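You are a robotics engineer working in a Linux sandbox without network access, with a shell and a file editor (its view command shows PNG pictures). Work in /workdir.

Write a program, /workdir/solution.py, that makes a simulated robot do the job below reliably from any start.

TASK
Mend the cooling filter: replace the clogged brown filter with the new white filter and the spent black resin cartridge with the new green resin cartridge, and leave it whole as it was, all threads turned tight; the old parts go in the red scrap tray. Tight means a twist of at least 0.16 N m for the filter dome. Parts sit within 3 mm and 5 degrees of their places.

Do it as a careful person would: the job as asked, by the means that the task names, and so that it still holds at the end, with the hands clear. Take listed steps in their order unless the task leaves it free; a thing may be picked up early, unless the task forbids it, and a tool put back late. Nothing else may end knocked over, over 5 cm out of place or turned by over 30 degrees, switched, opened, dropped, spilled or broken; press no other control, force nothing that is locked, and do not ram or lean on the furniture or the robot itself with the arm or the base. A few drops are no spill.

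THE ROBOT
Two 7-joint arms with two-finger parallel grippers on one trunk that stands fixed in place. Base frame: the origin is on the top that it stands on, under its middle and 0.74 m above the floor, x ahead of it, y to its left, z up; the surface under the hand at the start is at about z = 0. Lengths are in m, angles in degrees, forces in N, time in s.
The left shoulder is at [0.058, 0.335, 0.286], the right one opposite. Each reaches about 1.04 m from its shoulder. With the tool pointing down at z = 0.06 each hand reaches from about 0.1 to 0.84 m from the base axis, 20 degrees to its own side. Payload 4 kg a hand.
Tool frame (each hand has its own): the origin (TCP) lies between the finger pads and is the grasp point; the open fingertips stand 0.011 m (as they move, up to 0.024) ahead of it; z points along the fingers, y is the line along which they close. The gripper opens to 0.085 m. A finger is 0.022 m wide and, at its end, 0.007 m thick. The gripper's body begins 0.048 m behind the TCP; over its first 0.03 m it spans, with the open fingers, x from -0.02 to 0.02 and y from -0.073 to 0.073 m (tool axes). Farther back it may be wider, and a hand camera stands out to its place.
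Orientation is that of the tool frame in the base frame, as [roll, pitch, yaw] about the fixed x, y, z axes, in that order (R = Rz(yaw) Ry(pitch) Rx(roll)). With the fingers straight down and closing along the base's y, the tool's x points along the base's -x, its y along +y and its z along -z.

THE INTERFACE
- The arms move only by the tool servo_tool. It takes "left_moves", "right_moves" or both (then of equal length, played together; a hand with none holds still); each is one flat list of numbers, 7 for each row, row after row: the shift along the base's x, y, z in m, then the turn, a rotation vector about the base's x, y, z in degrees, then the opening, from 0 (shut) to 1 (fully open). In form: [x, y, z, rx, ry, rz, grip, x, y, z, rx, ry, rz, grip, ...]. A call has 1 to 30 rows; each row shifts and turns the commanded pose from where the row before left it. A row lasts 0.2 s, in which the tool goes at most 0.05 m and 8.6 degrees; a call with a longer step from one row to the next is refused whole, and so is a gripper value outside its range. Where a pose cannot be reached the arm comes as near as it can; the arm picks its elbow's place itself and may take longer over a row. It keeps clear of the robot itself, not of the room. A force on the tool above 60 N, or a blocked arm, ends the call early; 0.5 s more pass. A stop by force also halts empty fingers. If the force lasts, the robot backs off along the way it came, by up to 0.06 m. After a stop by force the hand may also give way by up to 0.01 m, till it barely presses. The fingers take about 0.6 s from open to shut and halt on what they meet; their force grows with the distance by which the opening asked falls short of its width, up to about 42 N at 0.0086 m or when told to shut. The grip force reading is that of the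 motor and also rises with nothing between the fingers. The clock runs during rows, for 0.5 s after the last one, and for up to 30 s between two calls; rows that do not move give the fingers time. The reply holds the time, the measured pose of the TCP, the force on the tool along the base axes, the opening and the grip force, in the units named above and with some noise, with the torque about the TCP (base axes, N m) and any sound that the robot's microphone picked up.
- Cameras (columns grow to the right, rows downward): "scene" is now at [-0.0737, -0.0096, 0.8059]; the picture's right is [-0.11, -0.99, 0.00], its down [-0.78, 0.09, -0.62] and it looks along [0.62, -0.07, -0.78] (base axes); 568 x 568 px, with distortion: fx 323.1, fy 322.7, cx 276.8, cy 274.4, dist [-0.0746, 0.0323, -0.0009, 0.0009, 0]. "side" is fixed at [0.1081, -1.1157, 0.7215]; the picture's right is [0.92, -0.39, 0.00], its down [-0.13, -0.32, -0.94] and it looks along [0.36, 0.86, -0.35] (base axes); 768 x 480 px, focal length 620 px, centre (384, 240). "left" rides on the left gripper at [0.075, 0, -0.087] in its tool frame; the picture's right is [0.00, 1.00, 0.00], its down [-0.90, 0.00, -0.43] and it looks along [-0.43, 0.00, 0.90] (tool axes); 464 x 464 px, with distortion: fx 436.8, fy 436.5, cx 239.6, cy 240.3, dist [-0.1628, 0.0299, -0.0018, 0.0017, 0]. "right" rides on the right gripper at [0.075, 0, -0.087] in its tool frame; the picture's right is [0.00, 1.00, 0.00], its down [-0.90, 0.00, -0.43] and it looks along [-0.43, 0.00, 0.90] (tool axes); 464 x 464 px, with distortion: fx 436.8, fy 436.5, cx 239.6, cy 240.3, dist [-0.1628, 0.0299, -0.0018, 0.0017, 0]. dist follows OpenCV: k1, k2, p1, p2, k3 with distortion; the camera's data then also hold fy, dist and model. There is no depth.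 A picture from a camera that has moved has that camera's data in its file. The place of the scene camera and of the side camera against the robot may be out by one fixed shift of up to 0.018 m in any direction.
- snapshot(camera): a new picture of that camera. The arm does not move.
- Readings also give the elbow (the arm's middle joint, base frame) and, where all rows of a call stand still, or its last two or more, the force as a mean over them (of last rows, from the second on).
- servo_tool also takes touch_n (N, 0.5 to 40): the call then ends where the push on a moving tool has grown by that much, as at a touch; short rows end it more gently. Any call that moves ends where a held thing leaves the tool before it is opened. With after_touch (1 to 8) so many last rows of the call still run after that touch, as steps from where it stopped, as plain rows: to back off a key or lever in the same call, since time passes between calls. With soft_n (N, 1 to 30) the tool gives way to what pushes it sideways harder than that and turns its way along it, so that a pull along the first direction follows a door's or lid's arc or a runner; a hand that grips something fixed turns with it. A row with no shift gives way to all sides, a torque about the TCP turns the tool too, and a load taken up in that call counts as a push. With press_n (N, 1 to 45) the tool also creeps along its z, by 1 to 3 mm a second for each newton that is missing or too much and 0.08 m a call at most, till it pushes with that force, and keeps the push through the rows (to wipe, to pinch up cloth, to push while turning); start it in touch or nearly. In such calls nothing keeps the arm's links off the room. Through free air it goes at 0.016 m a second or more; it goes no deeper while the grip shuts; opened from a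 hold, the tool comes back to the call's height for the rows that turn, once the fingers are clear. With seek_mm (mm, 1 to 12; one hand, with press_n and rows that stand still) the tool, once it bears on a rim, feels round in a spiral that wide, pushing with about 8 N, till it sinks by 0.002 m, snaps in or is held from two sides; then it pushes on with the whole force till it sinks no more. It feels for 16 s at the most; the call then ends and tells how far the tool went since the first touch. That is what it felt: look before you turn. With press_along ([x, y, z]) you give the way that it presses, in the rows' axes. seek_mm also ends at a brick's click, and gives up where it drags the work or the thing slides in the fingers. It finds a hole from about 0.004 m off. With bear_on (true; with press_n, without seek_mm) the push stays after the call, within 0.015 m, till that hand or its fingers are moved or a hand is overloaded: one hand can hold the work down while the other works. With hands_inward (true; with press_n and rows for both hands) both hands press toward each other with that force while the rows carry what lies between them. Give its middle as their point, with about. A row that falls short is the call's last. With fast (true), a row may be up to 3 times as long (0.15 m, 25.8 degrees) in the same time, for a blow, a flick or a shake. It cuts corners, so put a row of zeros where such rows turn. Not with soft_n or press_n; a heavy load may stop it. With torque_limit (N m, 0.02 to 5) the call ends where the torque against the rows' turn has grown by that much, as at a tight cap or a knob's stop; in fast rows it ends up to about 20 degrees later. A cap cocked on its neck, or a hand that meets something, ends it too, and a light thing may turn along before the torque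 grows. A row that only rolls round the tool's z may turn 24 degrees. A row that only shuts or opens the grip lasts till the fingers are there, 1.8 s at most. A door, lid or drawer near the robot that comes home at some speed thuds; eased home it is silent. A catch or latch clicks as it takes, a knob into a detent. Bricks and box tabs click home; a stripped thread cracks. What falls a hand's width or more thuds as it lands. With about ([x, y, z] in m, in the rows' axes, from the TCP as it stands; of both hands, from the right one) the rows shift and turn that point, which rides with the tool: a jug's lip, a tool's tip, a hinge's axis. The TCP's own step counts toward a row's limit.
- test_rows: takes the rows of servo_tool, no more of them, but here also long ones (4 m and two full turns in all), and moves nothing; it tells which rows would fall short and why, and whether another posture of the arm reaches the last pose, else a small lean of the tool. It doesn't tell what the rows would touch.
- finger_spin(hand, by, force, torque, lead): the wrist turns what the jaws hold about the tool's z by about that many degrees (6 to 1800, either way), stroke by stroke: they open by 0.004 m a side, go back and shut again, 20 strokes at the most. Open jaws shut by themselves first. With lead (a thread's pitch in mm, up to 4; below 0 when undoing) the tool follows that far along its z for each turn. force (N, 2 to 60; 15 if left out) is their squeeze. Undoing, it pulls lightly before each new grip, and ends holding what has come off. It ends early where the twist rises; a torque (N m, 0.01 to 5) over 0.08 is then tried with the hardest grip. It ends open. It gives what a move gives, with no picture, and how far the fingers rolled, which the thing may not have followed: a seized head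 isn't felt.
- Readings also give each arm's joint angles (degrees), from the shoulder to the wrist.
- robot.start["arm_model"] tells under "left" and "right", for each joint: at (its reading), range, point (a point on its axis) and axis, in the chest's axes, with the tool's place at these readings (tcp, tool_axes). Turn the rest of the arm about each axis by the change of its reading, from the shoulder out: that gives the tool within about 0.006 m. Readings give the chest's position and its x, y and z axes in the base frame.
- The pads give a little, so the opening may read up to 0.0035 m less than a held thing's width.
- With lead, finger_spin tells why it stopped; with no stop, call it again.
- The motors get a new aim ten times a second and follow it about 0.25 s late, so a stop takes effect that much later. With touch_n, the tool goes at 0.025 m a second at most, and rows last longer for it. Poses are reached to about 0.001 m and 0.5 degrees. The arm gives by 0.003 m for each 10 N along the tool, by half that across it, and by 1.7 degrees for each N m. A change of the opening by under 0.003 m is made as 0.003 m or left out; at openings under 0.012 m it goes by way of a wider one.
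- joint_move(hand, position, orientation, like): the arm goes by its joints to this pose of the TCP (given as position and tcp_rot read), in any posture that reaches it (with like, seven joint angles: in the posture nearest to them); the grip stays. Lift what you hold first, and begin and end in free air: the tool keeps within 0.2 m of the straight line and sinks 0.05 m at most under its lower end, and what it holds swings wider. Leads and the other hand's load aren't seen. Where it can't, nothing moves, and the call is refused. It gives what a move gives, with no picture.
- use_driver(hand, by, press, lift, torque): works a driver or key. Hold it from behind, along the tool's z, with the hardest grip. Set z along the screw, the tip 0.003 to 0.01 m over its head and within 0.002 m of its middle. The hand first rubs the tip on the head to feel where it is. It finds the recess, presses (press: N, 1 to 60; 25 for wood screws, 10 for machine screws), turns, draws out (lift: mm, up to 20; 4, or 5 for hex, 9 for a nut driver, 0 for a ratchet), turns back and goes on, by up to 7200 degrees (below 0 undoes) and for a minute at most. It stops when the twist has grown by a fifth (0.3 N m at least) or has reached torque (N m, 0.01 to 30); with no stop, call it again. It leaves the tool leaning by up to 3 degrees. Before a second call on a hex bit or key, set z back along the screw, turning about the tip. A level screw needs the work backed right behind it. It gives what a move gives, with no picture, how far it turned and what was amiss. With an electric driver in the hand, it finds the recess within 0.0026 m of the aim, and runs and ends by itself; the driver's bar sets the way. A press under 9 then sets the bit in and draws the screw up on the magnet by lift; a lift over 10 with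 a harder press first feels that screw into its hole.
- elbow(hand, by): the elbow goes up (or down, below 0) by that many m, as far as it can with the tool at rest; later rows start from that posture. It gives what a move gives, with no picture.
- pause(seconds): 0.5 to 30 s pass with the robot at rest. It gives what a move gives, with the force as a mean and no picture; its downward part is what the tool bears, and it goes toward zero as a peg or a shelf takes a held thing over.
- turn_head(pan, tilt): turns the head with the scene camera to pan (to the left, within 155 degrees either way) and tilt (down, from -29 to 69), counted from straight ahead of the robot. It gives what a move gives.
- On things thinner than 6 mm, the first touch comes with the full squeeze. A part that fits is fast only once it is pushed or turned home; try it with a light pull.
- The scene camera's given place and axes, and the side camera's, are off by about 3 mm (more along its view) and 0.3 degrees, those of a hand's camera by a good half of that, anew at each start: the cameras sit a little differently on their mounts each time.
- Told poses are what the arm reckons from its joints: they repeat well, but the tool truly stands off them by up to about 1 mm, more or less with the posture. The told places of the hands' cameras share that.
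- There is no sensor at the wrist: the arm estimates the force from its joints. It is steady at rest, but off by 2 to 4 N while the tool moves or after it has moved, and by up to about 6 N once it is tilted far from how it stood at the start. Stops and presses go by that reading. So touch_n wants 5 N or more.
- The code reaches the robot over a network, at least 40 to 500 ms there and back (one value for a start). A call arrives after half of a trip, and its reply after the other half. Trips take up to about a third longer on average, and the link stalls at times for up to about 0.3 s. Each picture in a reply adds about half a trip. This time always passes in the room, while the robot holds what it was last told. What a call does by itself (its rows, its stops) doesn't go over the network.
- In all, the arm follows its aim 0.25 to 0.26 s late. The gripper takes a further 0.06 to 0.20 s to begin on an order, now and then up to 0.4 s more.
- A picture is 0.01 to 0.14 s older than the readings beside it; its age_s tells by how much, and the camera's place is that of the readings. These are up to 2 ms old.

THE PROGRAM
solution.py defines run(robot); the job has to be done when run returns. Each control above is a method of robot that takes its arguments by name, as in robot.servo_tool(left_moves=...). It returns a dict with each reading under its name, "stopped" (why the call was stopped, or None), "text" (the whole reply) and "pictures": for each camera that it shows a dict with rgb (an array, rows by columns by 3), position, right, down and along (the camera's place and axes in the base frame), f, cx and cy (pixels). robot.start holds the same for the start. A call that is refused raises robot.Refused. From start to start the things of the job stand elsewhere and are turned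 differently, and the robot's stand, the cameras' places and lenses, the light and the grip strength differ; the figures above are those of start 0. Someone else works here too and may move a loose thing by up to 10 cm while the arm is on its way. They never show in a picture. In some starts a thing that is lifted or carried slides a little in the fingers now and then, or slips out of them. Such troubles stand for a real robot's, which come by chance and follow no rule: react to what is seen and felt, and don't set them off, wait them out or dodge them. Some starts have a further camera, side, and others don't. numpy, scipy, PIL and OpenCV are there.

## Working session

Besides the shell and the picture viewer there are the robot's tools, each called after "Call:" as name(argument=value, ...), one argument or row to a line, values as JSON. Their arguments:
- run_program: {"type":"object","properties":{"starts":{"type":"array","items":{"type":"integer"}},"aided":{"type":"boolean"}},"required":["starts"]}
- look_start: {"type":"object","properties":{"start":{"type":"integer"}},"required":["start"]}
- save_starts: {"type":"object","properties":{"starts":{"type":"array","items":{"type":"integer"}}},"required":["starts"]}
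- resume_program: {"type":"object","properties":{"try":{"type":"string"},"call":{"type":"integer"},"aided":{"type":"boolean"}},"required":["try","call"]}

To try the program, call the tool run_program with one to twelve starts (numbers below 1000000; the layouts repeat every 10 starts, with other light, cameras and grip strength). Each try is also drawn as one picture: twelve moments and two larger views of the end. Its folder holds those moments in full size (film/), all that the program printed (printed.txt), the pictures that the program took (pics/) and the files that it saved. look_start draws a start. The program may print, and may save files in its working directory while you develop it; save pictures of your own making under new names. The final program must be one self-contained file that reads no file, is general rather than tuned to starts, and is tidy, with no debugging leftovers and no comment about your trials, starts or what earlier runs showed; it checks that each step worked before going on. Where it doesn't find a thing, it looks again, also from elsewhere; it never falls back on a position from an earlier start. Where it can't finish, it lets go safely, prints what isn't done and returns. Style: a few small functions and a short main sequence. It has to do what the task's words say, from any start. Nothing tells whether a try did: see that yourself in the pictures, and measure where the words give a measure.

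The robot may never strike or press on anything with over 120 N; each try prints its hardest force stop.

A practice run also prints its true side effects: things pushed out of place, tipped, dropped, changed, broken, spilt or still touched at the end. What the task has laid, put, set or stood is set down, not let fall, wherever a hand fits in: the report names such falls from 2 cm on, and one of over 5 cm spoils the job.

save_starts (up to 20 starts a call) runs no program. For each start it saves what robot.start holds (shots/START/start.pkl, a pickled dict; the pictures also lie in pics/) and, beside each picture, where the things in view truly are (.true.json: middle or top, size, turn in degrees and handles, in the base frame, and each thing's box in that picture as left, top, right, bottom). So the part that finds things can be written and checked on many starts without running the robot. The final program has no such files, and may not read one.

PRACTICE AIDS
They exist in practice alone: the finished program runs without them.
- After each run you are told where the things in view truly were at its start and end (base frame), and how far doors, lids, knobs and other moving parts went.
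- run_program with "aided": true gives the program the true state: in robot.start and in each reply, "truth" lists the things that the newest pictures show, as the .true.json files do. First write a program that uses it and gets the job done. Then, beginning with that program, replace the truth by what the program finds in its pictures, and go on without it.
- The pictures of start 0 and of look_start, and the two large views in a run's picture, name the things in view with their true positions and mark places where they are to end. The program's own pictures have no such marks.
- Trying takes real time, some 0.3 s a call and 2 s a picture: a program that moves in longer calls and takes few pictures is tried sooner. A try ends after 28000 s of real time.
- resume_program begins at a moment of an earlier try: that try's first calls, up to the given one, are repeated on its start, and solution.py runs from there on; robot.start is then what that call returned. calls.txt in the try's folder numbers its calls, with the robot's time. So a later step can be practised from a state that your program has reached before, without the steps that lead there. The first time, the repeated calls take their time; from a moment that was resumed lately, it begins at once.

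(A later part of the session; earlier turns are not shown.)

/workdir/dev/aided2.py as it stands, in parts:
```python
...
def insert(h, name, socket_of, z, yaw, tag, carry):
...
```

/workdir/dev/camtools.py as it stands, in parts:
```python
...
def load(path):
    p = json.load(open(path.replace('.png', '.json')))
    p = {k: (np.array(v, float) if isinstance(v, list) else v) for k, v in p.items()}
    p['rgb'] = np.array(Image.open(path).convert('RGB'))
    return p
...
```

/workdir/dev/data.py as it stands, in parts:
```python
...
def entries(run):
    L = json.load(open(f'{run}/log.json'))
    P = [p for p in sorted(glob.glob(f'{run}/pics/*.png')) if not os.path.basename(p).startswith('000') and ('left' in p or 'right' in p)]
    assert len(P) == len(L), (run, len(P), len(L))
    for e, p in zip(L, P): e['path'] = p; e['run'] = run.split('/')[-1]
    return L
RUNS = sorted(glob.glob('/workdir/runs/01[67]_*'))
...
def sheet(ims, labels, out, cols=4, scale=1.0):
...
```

View /workdir/tmp/a.png

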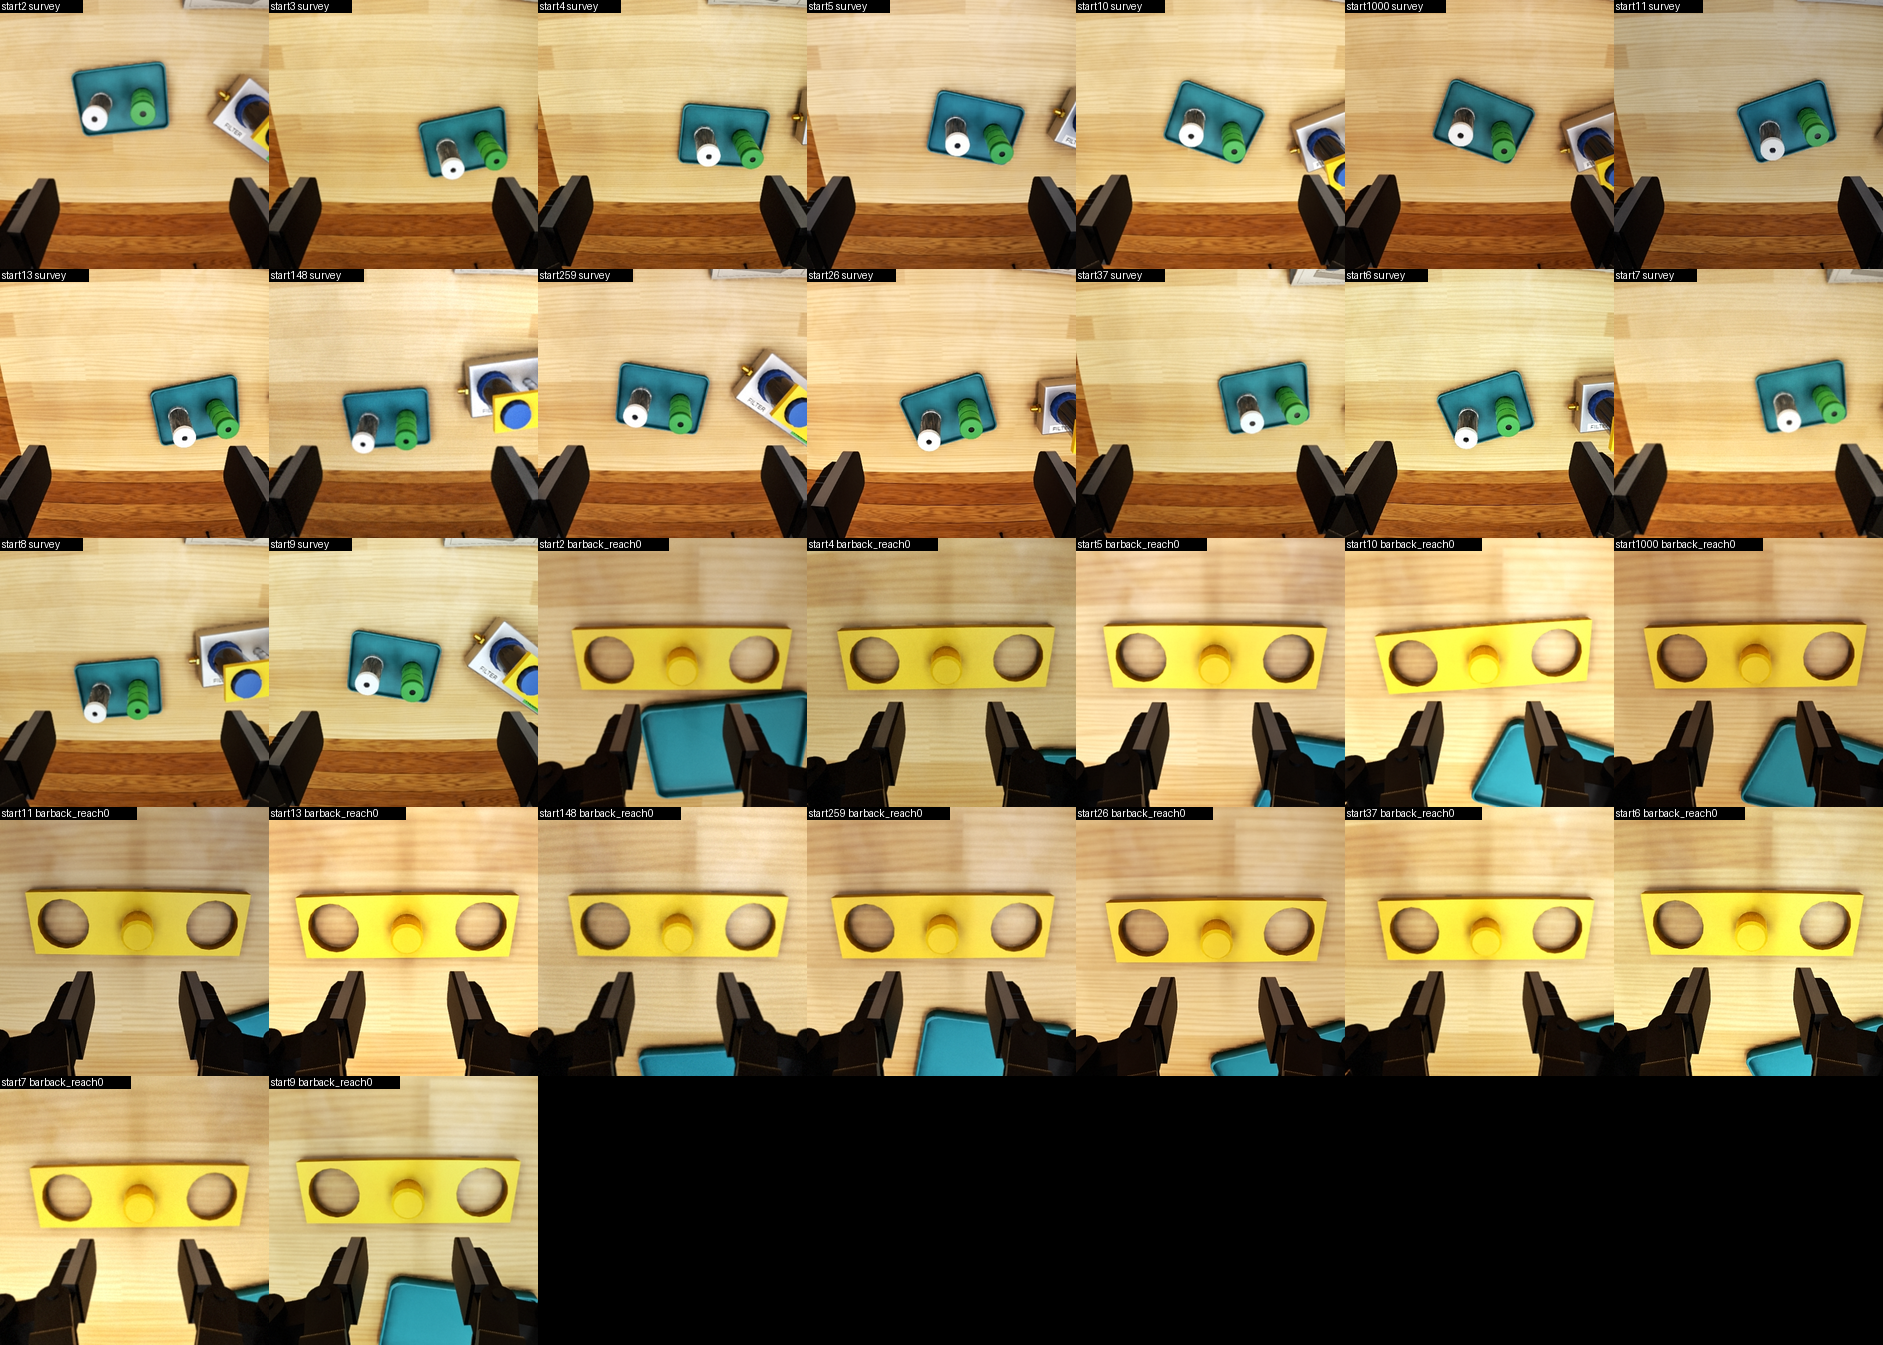

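```bash
cd /workdir && cat > dev/vis.py <<'E'
import cv2
import numpy as np
from scipy.optimize import least_squares
from scipy.spatial.transform import Rotation as Rot

UP = np.array([0.0, 0.0, 1.0])
def heading(deg):
    a = np.radians(deg)
    return np.stack([np.cos(a), np.sin(a), 0 * a], -1)
def at(p, z): return np.array([p[0], p[1], z])
def wrap(a, period=360): return (a + period / 2) % period - period / 2


class View:
    def __init__(self, picture, error=np.zeros(6)):
        axes = np.column_stack([picture[k] for k in ("right", "down", "along")])
        self.picture = picture
        self.eye = np.asarray(picture["position"]) + axes @ error[:3]
        self.axes = axes @ Rot.from_rotvec(error[3:]).as_matrix()
        self.rgb = np.asarray(picture["rgb"], np.float32)

    def project(self, points):
        p = self.picture
        c = (points - self.eye) @ self.axes
        x, y = np.moveaxis(np.clip(c[..., :2] / np.maximum(c[..., 2:], 1e-3), -1, 1), -1, 0)
        k1, k2, p1, p2, k3 = p.get("dist", np.zeros(5))
        r = x * x + y * y
        k = 1 + r * (k1 + r * (k2 + r * k3))
        u = x * k + 2 * p1 * x * y + p2 * (r + 2 * x * x)
        v = y * k + 2 * p2 * x * y + p1 * (r + 2 * y * y)
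        return np.stack([p["f"] * u + p["cx"], p.get("fy", p["f"]) * v + p["cy"]], -1)

    def colour(self, name):
        if name == "any": return self.rgb
        r, g, b = np.moveaxis(self.rgb, -1, 0)
        if name == "light": return b
        if name == "dark": return -g
        excess = dict(blue=b - np.maximum(r, g), yellow=np.minimum(r, g) - b, red=r - np.maximum(g, b), green=g - np.maximum(r, b))[name]
        return 400 * excess / (r + g + b + 60)

def sample(image, pixels):
    return cv2.remap(image, pixels.astype(np.float32), None, cv2.INTER_LINEAR, borderValue=[np.nan] * 3)

def circle(r, z=0.0, x=0.0, n=60):
    out = heading(np.arange(n) * 360 / n)
    return np.hstack([out * abs(r) + [x, 0, z], np.cross(UP, out) * np.sign(r)])

def placed(points, pose):
    turn = Rot.from_rotvec([*pose[4:], 0], degrees=True) * Rot.from_euler("z", pose[3], degrees=True)
    return turn.apply(points) + pose[:3]

def edges(view, image, curve, pose, reach):
    """Where the picture's edges cross the normals of a curve."""
    pixels = view.project(placed(curve[:, :3], pose))
    along = view.project(placed(curve[:, :3] + 1e-4 * curve[:, 3:], pose)) - pixels
    along /= np.linalg.norm(along, axis=1, keepdims=True) + 1e-9
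    normal = along[:, ::-1] * [-1, 1]
    steps = np.arange(-reach - 1, reach + 1.1, 0.5)
    profile = sum(sample(image, (pixels + side * along)[:, None] + steps[:, None] * normal[:, None]) for side in (-1, 0, 1)) / 3
    drop = profile[:, :-4] - profile[:, 4:]
    drop = np.nan_to_num(np.linalg.norm(drop, axis=2) if drop.ndim == 3 else drop)
    steps = steps[2:-2]
    peaks = (drop[:, 1:-1] >= drop[:, :-2]) & (drop[:, 1:-1] > drop[:, 2:])
    merit = peaks * np.sqrt(np.maximum(drop[:, 1:-1], 0)) * np.exp(-0.5 * (steps[1:-1] / reach) ** 2)
    best = merit.argmax(1) + 1
    a, b, c = (drop[np.arange(len(best)), best + k] for k in (-1, 0, 1))
    offset = steps[best] + 0.25 * np.clip((a - c) / np.minimum(a - 2 * b + c, -1e-6), -1, 1)
    return pixels + offset[:, None] * normal, normal, (merit.max(1) > 0) & (b > 12)

def fit(view, colour, outline, pose, slack, reaches=(12, 7, 4, 2.5, 2.5)):
    image = cv2.GaussianBlur(view.colour(colour), None, 0.7)
    first, slack = np.array(pose, float), np.array(slack, float)
    pose, free = first.copy(), np.flatnonzero(slack)
    for reach in reaches:
        curve = outline(view.eye, pose)
        found, normal, clear = edges(view, image, curve, pose, reach)
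        miss = lambda p: ((view.project(placed(curve[:, :3], p)) - found) * normal).sum(1)
        for _ in range(4):
            error = miss(pose)
            slope = np.column_stack([(miss(pose + 1e-3 * slack * np.eye(6)[k]) - error) / 1e-3 for k in free])
            weight = 0.2 * clear / (1 + (error / (0.25 * reach)) ** 2) ** 2
            pull = slope.T @ (weight * error) + (pose - first)[free] / slack[free]
            pose[free] -= slack[free] * np.linalg.solve(slope.T * weight @ slope + np.eye(len(free)), pull)
    return pose, np.mean(clear & (abs(miss(pose)) < 1.2))
E
cat > dev/t1.py <<'E'
import sys; sys.path.insert(0,'/workdir/dev')
from data import *; from vis import *
import pickle
np.set_printoptions(precision=2, suppress=True, linewidth=200)
def truth(e,name): return [t for t in e['truth'] if name in t['name'] and 'centre' in t]
CAL={}
for run in RUNS:
    for hand in ('left','right'):
        es=[e for e in entries(run) if e['tag']=='calib' and e['hand']==hand]
        obs=[]; qs=[]; rs=[]
        for e in es:
            p=load(e['path']); v=View(p); px=[]
            for d in sorted(truth(e,'dome'),key=lambda t:t['centre'][1]):
                pose,q=fit(v,'light',lambda eye,pose:circle(0.0198),[*d['centre'][:2],0.151,0,0,0],[.01,.01,0,0,0,0]); px.append(v.project(pose[:3])); qs.append(q)
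            obs.append((p,np.array(px)))
        D=np.array([d['centre'] for d in sorted(truth(es[0],'dome'),key=lambda t:t['centre'][1])]); c=D.mean(0)
        def res(x,obs=obs):
            caps=np.array([[x[6],x[7],0.151]])+np.outer([-.06,.06],heading(np.degrees(x[8])))
            return np.r_[np.concatenate([(View(p,x[:6]).project(caps)-px).ravel() for p,px in obs])/0.6,x[:3]/0.002,x[3:6]/0.004]
        x0=np.r_[np.zeros(6),c[:2],np.arctan2(*(D[1]-D[0])[1::-1])]
        s=least_squares(res,x0,x_scale=0.001)
        CAL[run.split('/')[-1],hand]=s.x[:6]
        print(run[-9:],hand[0],'t',s.x[:3]*1000,'r',np.degrees(s.x[3:6]),'pos err',(s.x[6:8]-c[:2])*1000,'rms px',np.std(s.fun[:-6]*0.6).round(2),'q',np.min(qs).round(2),np.mean(qs).round(2))
pickle.dump(CAL,open('/workdir/dev/cal.pkl','wb'))
E
time python3 dev/t1.py
```

```text
16_start2 l t [0.13 0.03 0.79] r [-0.03 -0.05 -0.03] pos err [ 0.06 -0.  ] rms px 0.65 q 0.27 0.38
16_start2 r t [-2.02  0.09  1.41] r [0.15 0.04 0.06] pos err [-0.58 -0.59] rms px 0.7 q 0.35 0.45
16_start3 l t [-0.07  1.2   1.62] r [0.61 0.04 0.01] pos err [-0.06  0.09] rms px 0.84 q 0.35 0.47
16_start3 r t [ 0.2  -0.44  1.93] r [0.07 0.12 0.05] pos err [0.04 0.76] rms px 0.6 q 0.37 0.47
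16_start4 l t [-0.57 -0.1   0.7 ] r [0.01 0.2  0.1 ] pos err [-0.08 -0.06] rms px 0.47 q 0.32 0.46
16_start4 r t [-0.03  1.35  1.47] r [ 0.42 -0.05 -0.03] pos err [ 0.31 -0.02] rms px 0.77 q 0.32 0.39
16_start5 l t [ 0.63  0.37 -0.8 ] r [ 0.2   0.05 -0.  ] pos err [-0.25  0.05] rms px 1.09 q 0.28 0.41
16_start5 r t [0.56 1.05 4.53] r [0.34 0.3  0.13] pos err [-0.13  0.29] rms px 0.51 q 0.48 0.53
7_start10 l t [ 0.79 -0.4   3.82] r [0.35 0.08 0.02] pos err [-0.11 -0.18] rms px 0.62 q 0.45 0.5
7_start10 r t [0.58 0.39 2.19] r [ 0.18 -0.12 -0.07] pos err [0.12 0.13] rms px 0.77 q 0.32 0.37
start1000 l t [0.16 0.33 1.28] r [ 0.18 -0.05 -0.03] pos err [0.08 0.03] rms px 1.06 q 0.33 0.48
start1000 r t [0.37 1.12 2.13] r [ 0.3  -0.15 -0.07] pos err [ 0.3  -0.33] rms px 0.98 q 0.4 0.46
7_start11 l t [ 0.99 -0.23 -0.62] r [-0.28  0.25  0.1 ] pos err [-0.58 -0.4 ] rms px 0.68 q 0.25 0.38
7_start11 r t [ 1.01 -0.1   3.84] r [-0.01  0.08  0.03] pos err [-0.11  0.32] rms px 0.35 q 0.35 0.52
7_start13 l t [0.42 0.77 0.59] r [ 0.33 -0.03 -0.01] pos err [ 0.02 -0.21] rms px 1.01 q 0.32 0.42
7_start13 r t [ 0.43 -0.22  2.36] r [-0.1   0.02  0.01] pos err [-0.33 -0.4 ] rms px 0.48 q 0.38 0.48
_start148 l t [-0.02  0.14 -0.06] r [ 0.2  -0.1  -0.05] pos err [ 0.11 -0.06] rms px 0.77 q 0.3 0.45
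_start148 r t [-0.44  0.23 -0.68] r [0.14 0.07 0.05] pos err [-0.27 -0.07] rms px 0.78 q 0.33 0.42
_start259 l t [-0.33  1.59  0.44] r [0.54 0.1  0.06] pos err [-0.1  -0.14] rms px 0.93 q 0.37 0.47
_start259 r t [-0.5   0.74  3.21] r [0.2  0.24 0.12] pos err [-0.52  0.09] rms px 0.85 q 0.38 0.48
7_start26 l t [0.74 0.82 1.08] r [0.14 0.04 0.  ] pos err [ 0.21 -0.08] rms px 0.67 q 0.33 0.41
7_start26 r t [-0.11 -1.94  2.97] r [ 0.18 -0.28 -0.13] pos err [-0.22 -0.04] rms px 0.66 q 0.47 0.49
7_start37 l t [-0.62  0.64  0.32] r [0.31 0.16 0.09] pos err [-0.02  0.51] rms px 0.84 q 0.33 0.45
7_start37 r t [0.3  0.11 1.21] r [ 0.16 -0.07 -0.04] pos err [-0.06 -0.04] rms px 0.69 q 0.28 0.41
17_start6 l t [-0.45  0.44  2.55] r [0.22 0.06 0.04] pos err [-0.11 -0.02] rms px 0.71 q 0.33 0.43
17_start6 r t [1.07 0.89 1.78] r [-0.06 -0.22 -0.13] pos err [0.2  0.28] rms px 0.45 q 0.37 0.47
17_start7 l t [-0.46  0.03  2.27] r [0.47 0.12 0.07] pos err [0.57 0.27] rms px 0.89 q 0.43 0.5
17_start7 r t [ 0.75  0.16 -0.43] r [ 0.04 -0.09 -0.07] pos err [ 0.52 -0.34] rms px 0.91 q 0.3 0.43
17_start8 l t [0.55 0.66 0.49] r [ 0.43 -0.04 -0.02] pos err [-0.44  0.08] rms px 0.8 q 0.38 0.46
17_start8 r t [ 0.18 -0.15 -1.41] r [-0.14  0.03  0.02] pos err [0.4  0.26] rms px 0.85 q 0.3 0.37
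17_start9 l t [ 0.85  0.99 -0.23] r [ 0.33 -0.22 -0.12] pos err [-0.37 -0.12] rms px 0.78 q 0.3 0.41
17_start9 r t [-0.52  1.22  3.3 ] r [-0.1  -0.15 -0.07] pos err [-0.11 -0.05] rms px 0.51 q 0.43 0.48
real	0m4.668s
user	0m4.467s
sys	0m0.124s
```

```bash
cd /workdir && cat > dev/dbg.py <<'E'
import sys; sys.path.insert(0,'/workdir/dev')
from data import *; import vis; from vis import *
import pickle
np.set_printoptions(precision=2, suppress=True, linewidth=200)
def truth(e,name,near=None):
    T=[t for t in e['truth'] if name in t['name'] and 'centre' in t]
    if near is None: return T
    return min(T,key=lambda t:np.linalg.norm(np.array(t['centre'][:2])-np.array(near[:2]))) if T else None
CAL=pickle.load(open('/workdir/dev/cal.pkl','rb'))
def view(e): return View(load(e['path']),CAL.get((e['run'],e['hand']),np.zeros(6)))
def overlay(v,curves,s=4,box=None,size=None):
    im=cv2.resize(v.rgb.astype(np.uint8),None,fx=s,fy=s,interpolation=cv2.INTER_CUBIC); allp=[]
    for X,col in curves:
        P=(v.project(X) if X.shape[1]==3 else X); allp.append(P)
        for q in (P+0.5)*s-0.5: cv2.circle(im,(int(round(q[0])),int(round(q[1]))),1 if s>2 else 0,col,-1)
    if box is None:
        P=np.vstack(allp); c=(P.min(0)+P.max(0))/2; h=size or (P.max(0)-P.min(0)).max()/2+10
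        box=(c[0]-h,c[1]-h,c[0]+h,c[1]+h)
    return Image.fromarray(im).crop([int(b*s) for b in box])
E
python3 - <<'E'
import sys; sys.path.insert(0,'/workdir/dev')
from dbg import *
ims=[]
es=[e for e in entries(RUNS[4]) if e['tag']=='calib']
for e in [es[1],es[2],es[6]]:
    v=view(e)
    for d in truth(e,'dome'):
        pose,q=fit(v,'light',lambda eye,pose:circle(0.0198),[*d['centre'][:2],0.151,0,0,0],[.01,.01,0,0,0,0])
        f,n,c=edges(v,cv2.GaussianBlur(v.colour('light'),None,0.7),circle(0.0198),pose,4)
        ims.append(overlay(v,[(placed(circle(0.0198)[:,:3],pose),(255,0,0)),(f[c],(0,255,0))],5,size=62))
sheet(ims,['']*6,'tmp/a.png',3)
E
```

```text
(no output)
```

View /workdir/tmp/a.png

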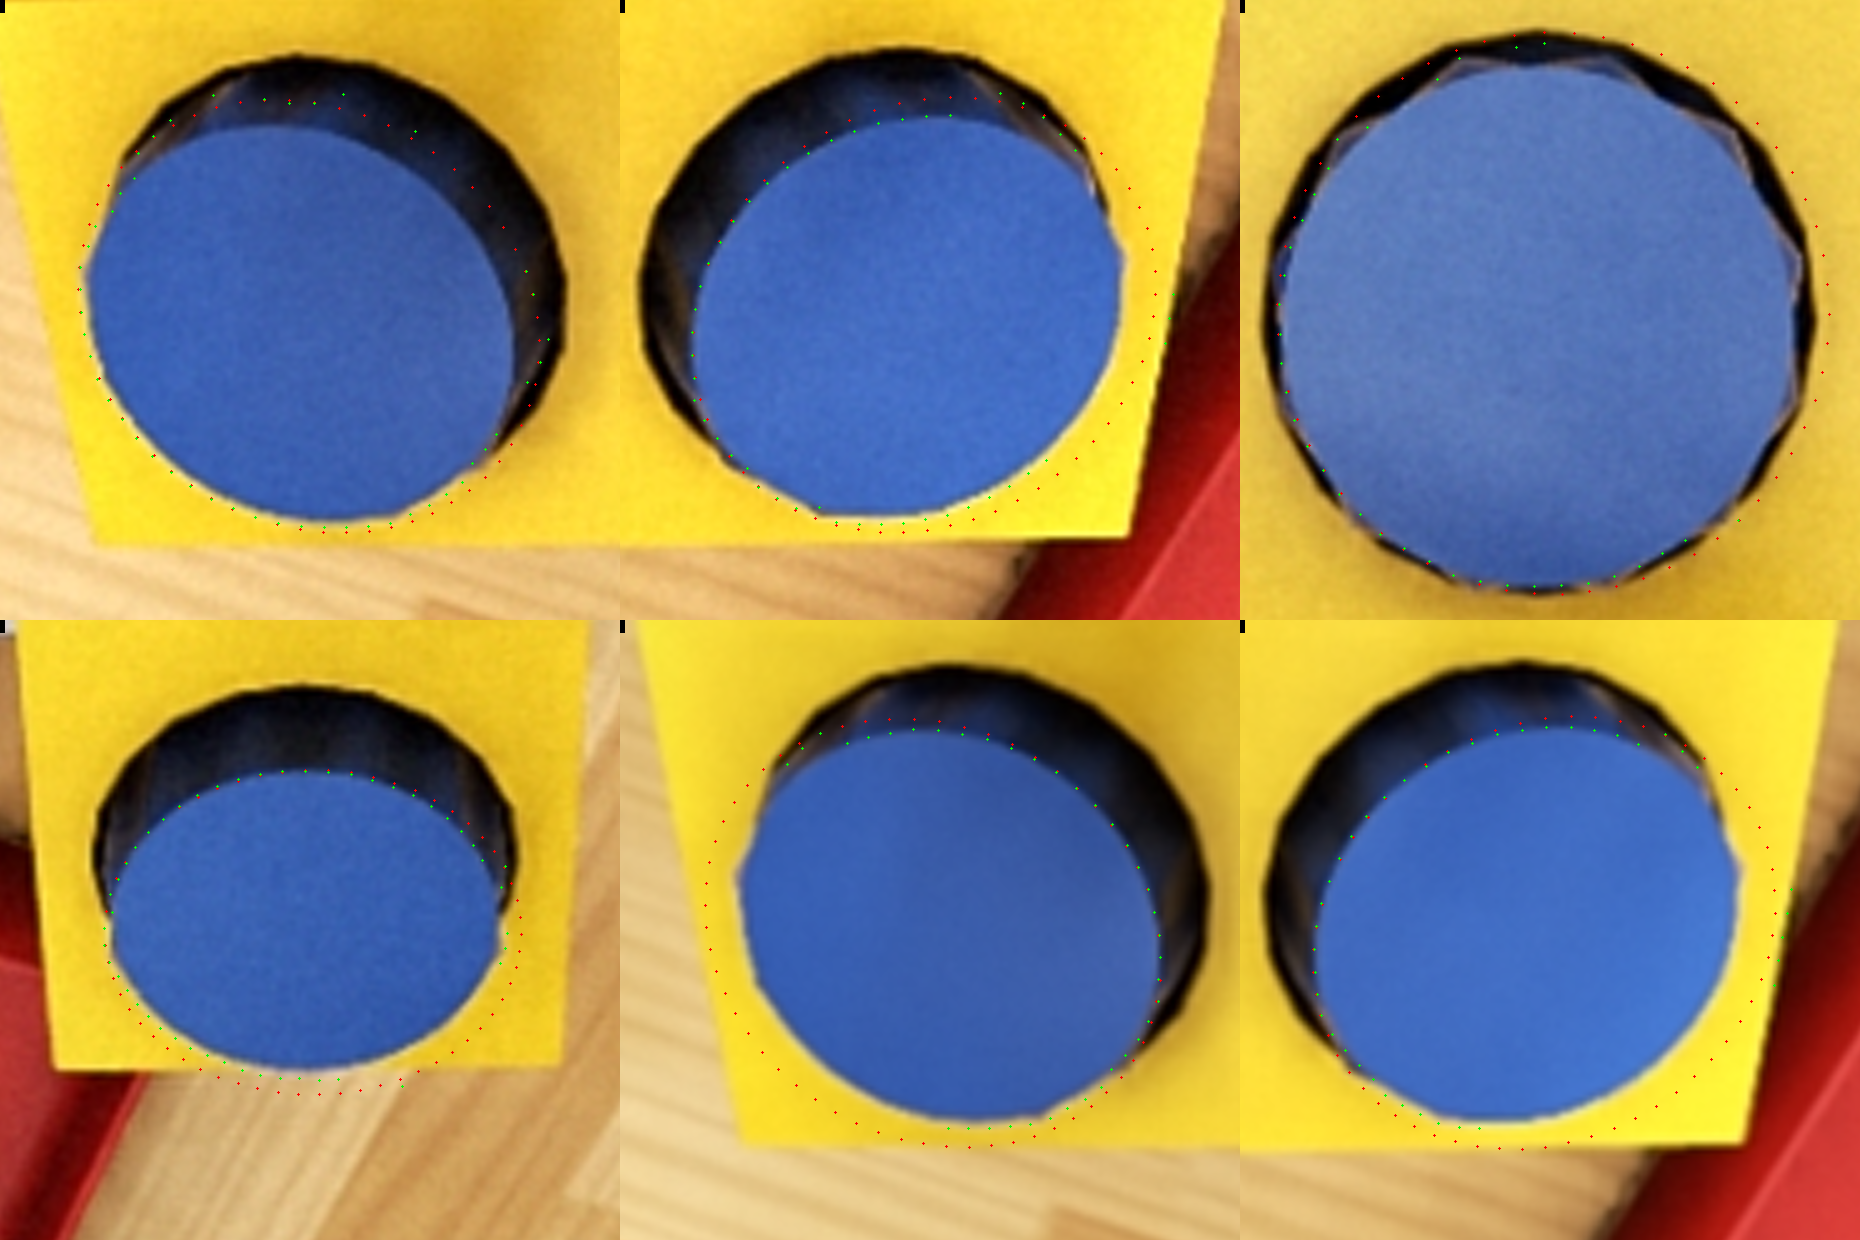

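```bash
cd /workdir && sed -i "s/fit(v,'light',lambda eye,pose:circle(0.0198)/fit(v,'any',lambda eye,pose:circle(R)/; s/^CAL={}/CAL={}; R=float(sys.argv[1])/" dev/t1.py && for r in 0.0181 0.0184 0.0187; do python3 dev/t1.py $r | awk '{n++; q+=$NF; m+=$(NF-1); e+=$(NF-3)} END {print q/n, m/n, e/n}'; done; python3 dev/t1.py 0.0184
```

```text
0.626563 0.3925 0.935312
0.82375 0.453125 0.745625
0.855625 0.538125 0.565312
16_start2 l t [ 0.65  0.49 -3.27] r [-0.02 -0.1  -0.06] pos err [-0.23  0.1 ] rms px 0.38 q 0.55 0.93
16_start2 r t [-2.09  0.66  0.21] r [ 0.19 -0.07  0.01] pos err [-0.32 -0.42] rms px 1.15 q 0.3 0.8
16_start3 l t [-1.79  0.23  1.38] r [0.21 0.28 0.16] pos err [0.15 0.37] rms px 0.86 q 0.43 0.81
16_start3 r t [-0.48  0.18  1.54] r [-0.01  0.28  0.16] pos err [-0.01  0.98] rms px 0.89 q 0.4 0.74
16_start4 l t [-0.27  0.3   1.02] r [-0.17  0.15  0.07] pos err [-0.03  0.31] rms px 0.77 q 0.45 0.81
16_start4 r t [-0.74 -0.26 -1.78] r [-0.14  0.24  0.13] pos err [-0.07 -0.05] rms px 0.51 q 0.52 0.91
16_start5 l t [ 0.53  0.16 -2.73] r [0.15 0.29 0.12] pos err [-0.34  0.14] rms px 1.04 q 0.48 0.88
16_start5 r t [-0.85  0.38  2.9 ] r [-0.03  0.66  0.33] pos err [-0.12  0.12] rms px 0.67 q 0.42 0.61
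7_start10 l t [-0.64 -0.9   2.62] r [0.09 0.46 0.24] pos err [-0.2  -0.25] rms px 0.96 q 0.38 0.71
7_start10 r t [-0.26  0.03 -2.06] r [-0.11  0.07  0.04] pos err [-0.02 -0.42] rms px 0.33 q 0.62 0.92
start1000 l t [ 0.53 -0.6  -1.49] r [ 0.   -0.15 -0.08] pos err [ 0.28 -0.49] rms px 0.67 q 0.45 0.9
start1000 r t [-0.04  0.9   1.17] r [-0.   -0.14 -0.07] pos err [ 0.18 -1.18] rms px 0.62 q 0.48 0.84
7_start11 l t [ 0.82  1.63 -1.65] r [0.   0.52 0.22] pos err [-0.68 -0.45] rms px 0.8 q 0.43 0.89
7_start11 r t [-1.    0.1   3.16] r [-0.2   0.47  0.24] pos err [-0.07  0.06] rms px 0.72 q 0.35 0.59
7_start13 l t [ 0.43 -0.12 -1.72] r [-0.  -0.2 -0.1] pos err [-0.05 -0.18] rms px 0.58 q 0.55 0.91
7_start13 r t [-0.72  0.26  2.86] r [-0.27  0.26  0.13] pos err [-0.25 -0.46] rms px 0.71 q 0.42 0.73
_start148 l t [-0.64  0.19 -1.13] r [0.26 0.21 0.12] pos err [0.25 0.  ] rms px 1.01 q 0.43 0.9
_start148 r t [-0.12 -0.53 -1.1 ] r [-0.18  0.12  0.06] pos err [-0.55  0.24] rms px 0.38 q 0.42 0.89
_start259 l t [ 0.4  -0.26  0.48] r [-0.07 -0.18 -0.09] pos err [ 0.22 -0.19] rms px 0.57 q 0.4 0.84
_start259 r t [-0.2   0.01  1.61] r [-0.2   0.24  0.13] pos err [-0.34 -0.12] rms px 0.78 q 0.43 0.77
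7_start26 l t [0.23 0.69 0.35] r [-0.14  0.26  0.12] pos err [ 0.42 -0.17] rms px 0.64 q 0.43 0.86
7_start26 r t [-1.76 -3.35  2.69] r [-0.51  0.09  0.06] pos err [-0.16  0.21] rms px 2.08 q 0.32 0.67
7_start37 l t [ 0.87 -1.1  -0.75] r [-0.2  -0.2  -0.12] pos err [ 0.17 -0.32] rms px 0.46 q 0.43 0.88
7_start37 r t [-0.08  1.02 -2.59] r [ 0.42 -0.01  0.  ] pos err [-0.06  0.24] rms px 0.98 q 0.48 0.92
17_start6 l t [-0.19 -0.25 -0.07] r [-0.13  0.05  0.03] pos err [0.41 0.47] rms px 0.43 q 0.45 0.84
17_start6 r t [0.42 1.25 2.34] r [-0.25 -0.04 -0.04] pos err [ 0.21 -0.02] rms px 0.89 q 0.47 0.79
17_start7 l t [-2.07 -0.51  2.43] r [0.22 0.45 0.27] pos err [0.8  0.05] rms px 0.98 q 0.38 0.73
17_start7 r t [ 0.7  -0.12 -0.35] r [-0.24  0.02 -0.  ] pos err [ 1.19 -0.56] rms px 0.41 q 0.53 0.88
17_start8 l t [-0.19 -0.34  0.66] r [0.02 0.23 0.11] pos err [-0.32  0.39] rms px 0.76 q 0.43 0.87
17_start8 r t [ 0.47  1.05 -2.64] r [-0.08 -0.01 -0.02] pos err [0.68 1.03] rms px 0.46 q 0.77 0.95
17_start9 l t [ 0.55  0.08 -1.45] r [-0.17 -0.16 -0.09] pos err [0.37 0.32] rms px 0.52 q 0.5 0.91
17_start9 r t [0.02 1.5  2.91] r [-0.27 -0.3  -0.13] pos err [-0.09  0.05] rms px 0.85 q 0.4 0.68
```

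```bash
cd /workdir && sed -i 's/if name == "light": return b/if name == "light": return np.maximum(b - r, 0)/' dev/vis.py && sed -i "s/fit(v,'any',/fit(v,'light',/; s/\[.01,.01,0,0,0,0\])/[.01,.01,.005,0,0,0])/; s/qs.append(q)/qs.append(q); rs.append(pose[2])/; s/,'rms px'/,'z',(np.mean(rs)*1000).round(1),'rms px'/" dev/t1.py && python3 dev/t1.py 0.0185
```

```text
16_start2 l t [-0.04  1.02 -3.84] r [-0.02  0.05  0.02] pos err [-0.31  0.18] z 146.6 rms px 0.16 q 0.95 0.99
16_start2 r t [-2.83 -0.23 -0.35] r [-0.11  0.03  0.07] pos err [-0.32 -0.76] z 149.7 rms px 0.3 q 0.97 0.98
16_start3 l t [-0.26 -0.29  0.39] r [ 0.04 -0.03 -0.01] pos err [0.28 0.52] z 150.3 rms px 0.26 q 1.0 1.0
16_start3 r t [0.25 0.15 1.24] r [-0.08  0.16  0.08] pos err [-0.19  1.1 ] z 150.8 rms px 0.24 q 0.9 0.99
16_start4 l t [0.04 0.8  1.14] r [-0.1   0.1   0.05] pos err [0.02 0.18] z 150.5 rms px 0.26 q 0.98 1.0
16_start4 r t [-0.02  0.05 -2.04] r [-0.16  0.09  0.05] pos err [-0.16 -0.02] z 148.2 rms px 0.26 q 0.98 0.99
16_start5 l t [ 1.19 -0.73 -4.41] r [-0.18  0.16  0.05] pos err [-0.2  0.4] z 146.9 rms px 0.21 q 0.97 0.99
16_start5 r t [1.43 0.67 2.91] r [-0.01  0.23  0.08] pos err [-0.24  0.2 ] z 152.3 rms px 0.23 q 0.95 0.99
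7_start10 l t [ 1.36 -1.44  1.57] r [-0.09  0.07  0.01] pos err [-0.03 -0.24] z 151.3 rms px 0.2 q 0.98 1.0
7_start10 r t [-0.49  0.45 -2.22] r [-0.1   0.12  0.07] pos err [-0.03 -0.34] z 148.0 rms px 0.23 q 0.98 0.99
start1000 l t [-0.61 -0.5  -1.97] r [-0.06  0.09  0.06] pos err [ 0.15 -0.49] z 148.2 rms px 0.27 q 0.98 0.99
start1000 r t [-0.76  1.25  1.01] r [0.03 0.02 0.03] pos err [ 0.19 -0.99] z 150.1 rms px 0.17 q 0.97 0.99
7_start11 l t [ 2.08  1.61 -2.33] r [-0.1   0.26  0.08] pos err [-0.55 -0.48] z 148.0 rms px 0.33 q 0.95 0.99
7_start11 r t [0.85 0.58 3.75] r [-0.14  0.11  0.04] pos err [-0.08  0.23] z 152.7 rms px 0.23 q 0.98 0.99
7_start13 l t [-0.61  0.01 -2.18] r [-0.06  0.02  0.02] pos err [-0.17 -0.17] z 148.2 rms px 0.24 q 0.98 1.0
7_start13 r t [0.51 0.62 2.56] r [-0.22  0.   -0.01] pos err [-0.42 -0.42] z 151.1 rms px 0.23 q 0.92 0.99
_start148 l t [ 0.31 -0.84 -2.48] r [-0.06  0.01  0.  ] pos err [0.35 0.27] z 148.7 rms px 0.2 q 0.97 0.99
_start148 r t [ 0.47 -0.1  -1.3 ] r [-0.16 -0.   -0.01] pos err [-0.66  0.3 ] z 149.3 rms px 0.29 q 0.92 0.98
_start259 l t [-0.75 -0.18  0.24] r [-0.11  0.09  0.06] pos err [ 0.   -0.09] z 150.4 rms px 0.19 q 0.97 0.99
_start259 r t [0.83 0.3  1.74] r [-0.21  0.02 -0.01] pos err [-0.48 -0.1 ] z 151.1 rms px 0.21 q 0.95 0.98
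7_start26 l t [ 1.64  0.72 -0.09] r [-0.22 -0.03 -0.05] pos err [ 0.58 -0.17] z 148.9 rms px 0.42 q 0.98 1.0
7_start26 r t [-1.45 -2.32  0.41] r [ 0.   -0.06 -0.  ] pos err [-0.18 -0.03] z 150.9 rms px 0.19 q 0.93 0.99
7_start37 l t [ 0.23 -0.65 -0.94] r [-0.18 -0.07 -0.04] pos err [ 0.1  -0.39] z 149.1 rms px 0.22 q 0.98 1.0
7_start37 r t [-0.01 -0.03 -4.29] r [ 0.06 -0.02 -0.01] pos err [ 0.05 -0.03] z 147.1 rms px 0.31 q 0.97 1.0
17_start6 l t [ 0.18  0.15 -0.18] r [-0.13 -0.03 -0.01] pos err [0.46 0.34] z 149.5 rms px 0.31 q 0.95 0.99
17_start6 r t [0.3  1.81 2.26] r [-0.15 -0.02 -0.02] pos err [0.22 0.16] z 150.8 rms px 0.15 q 0.97 0.99
17_start7 l t [-0.59 -1.74  1.05] r [-0.11  0.16  0.09] pos err [0.93 0.38] z 151.0 rms px 0.22 q 0.98 1.0
17_start7 r t [ 0.82  0.41 -0.47] r [-0.21 -0.   -0.02] pos err [ 1.14 -0.48] z 149.4 rms px 0.26 q 0.93 0.99
17_start8 l t [ 1.35 -0.81 -0.25] r [-0.17 -0.09 -0.07] pos err [-0.17  0.54] z 149.6 rms px 0.25 q 0.97 0.99
17_start8 r t [ 0.45  1.31 -3.38] r [-0.14 -0.   -0.01] pos err [0.67 1.03] z 147.1 rms px 0.52 q 0.95 0.98
17_start9 l t [-0.16  0.5  -1.65] r [-0.16 -0.01 -0.  ] pos err [0.27 0.34] z 148.2 rms px 0.29 q 0.95 0.99
17_start9 r t [-0.89  1.87  3.3 ] r [-0.25 -0.09 -0.03] pos err [-0.01 -0.07] z 151.7 rms px 0.25 q 0.95 0.98
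```

```bash
cd /workdir && python3 - <<'E'
import sys; sys.path.insert(0,'/workdir/dev')
from dbg import *
ims=[]
es=entries('/workdir/runs/016_start4')
for e in [x for x in es if x['tag'] in('parked_reach0','parked_reach1')][:2]+[x for x in es if x['tag']=='hold0']:
    v=view(e); d=truth(e,'dome',e['pos']); c=np.array([*d['centre'][:2],d['foot_top_z'][1]])
    cur=[(circle(r,z,n=90)[:,:3]+c,col) for r,z,col in ((.0185,0,(255,0,0)),(.026,-.02,(255,255,0)),(.026,-.026,(0,255,0)),(.028,-.097,(255,0,255)),(.028,-.113,(0,255,255)))]
    im=overlay(v,cur,4); ims.append(im.resize((620,620)))
for e in [x for x in es if x['tag'] in('parked_reach0','parked_reach1')][:2]+[x for x in es if x['tag']=='hold0']:
    v=view(e); d=truth(e,'dome',e['pos']); c=np.array([*d['centre'][:2],d['foot_top_z'][1]])
    cur=[(circle(r,z,n=90)[:,:3]+c,col) for r,z,col in ((.0185,0,(255,0,0)),(.026,-.02,(255,255,0)),(.026,-.026,(0,255,0)),(.028,-.097,(255,0,255)),(.028,-.113,(0,255,255)))]
    v.rgb=np.repeat(np.clip(128+v.colour('blue'),0,255)[...,None],3,2)
    im=overlay(v,cur,4); ims.append(im.resize((620,620)))
sheet(ims,['']*6,'tmp/a.png',3)
E
```

```text
(no output)
```

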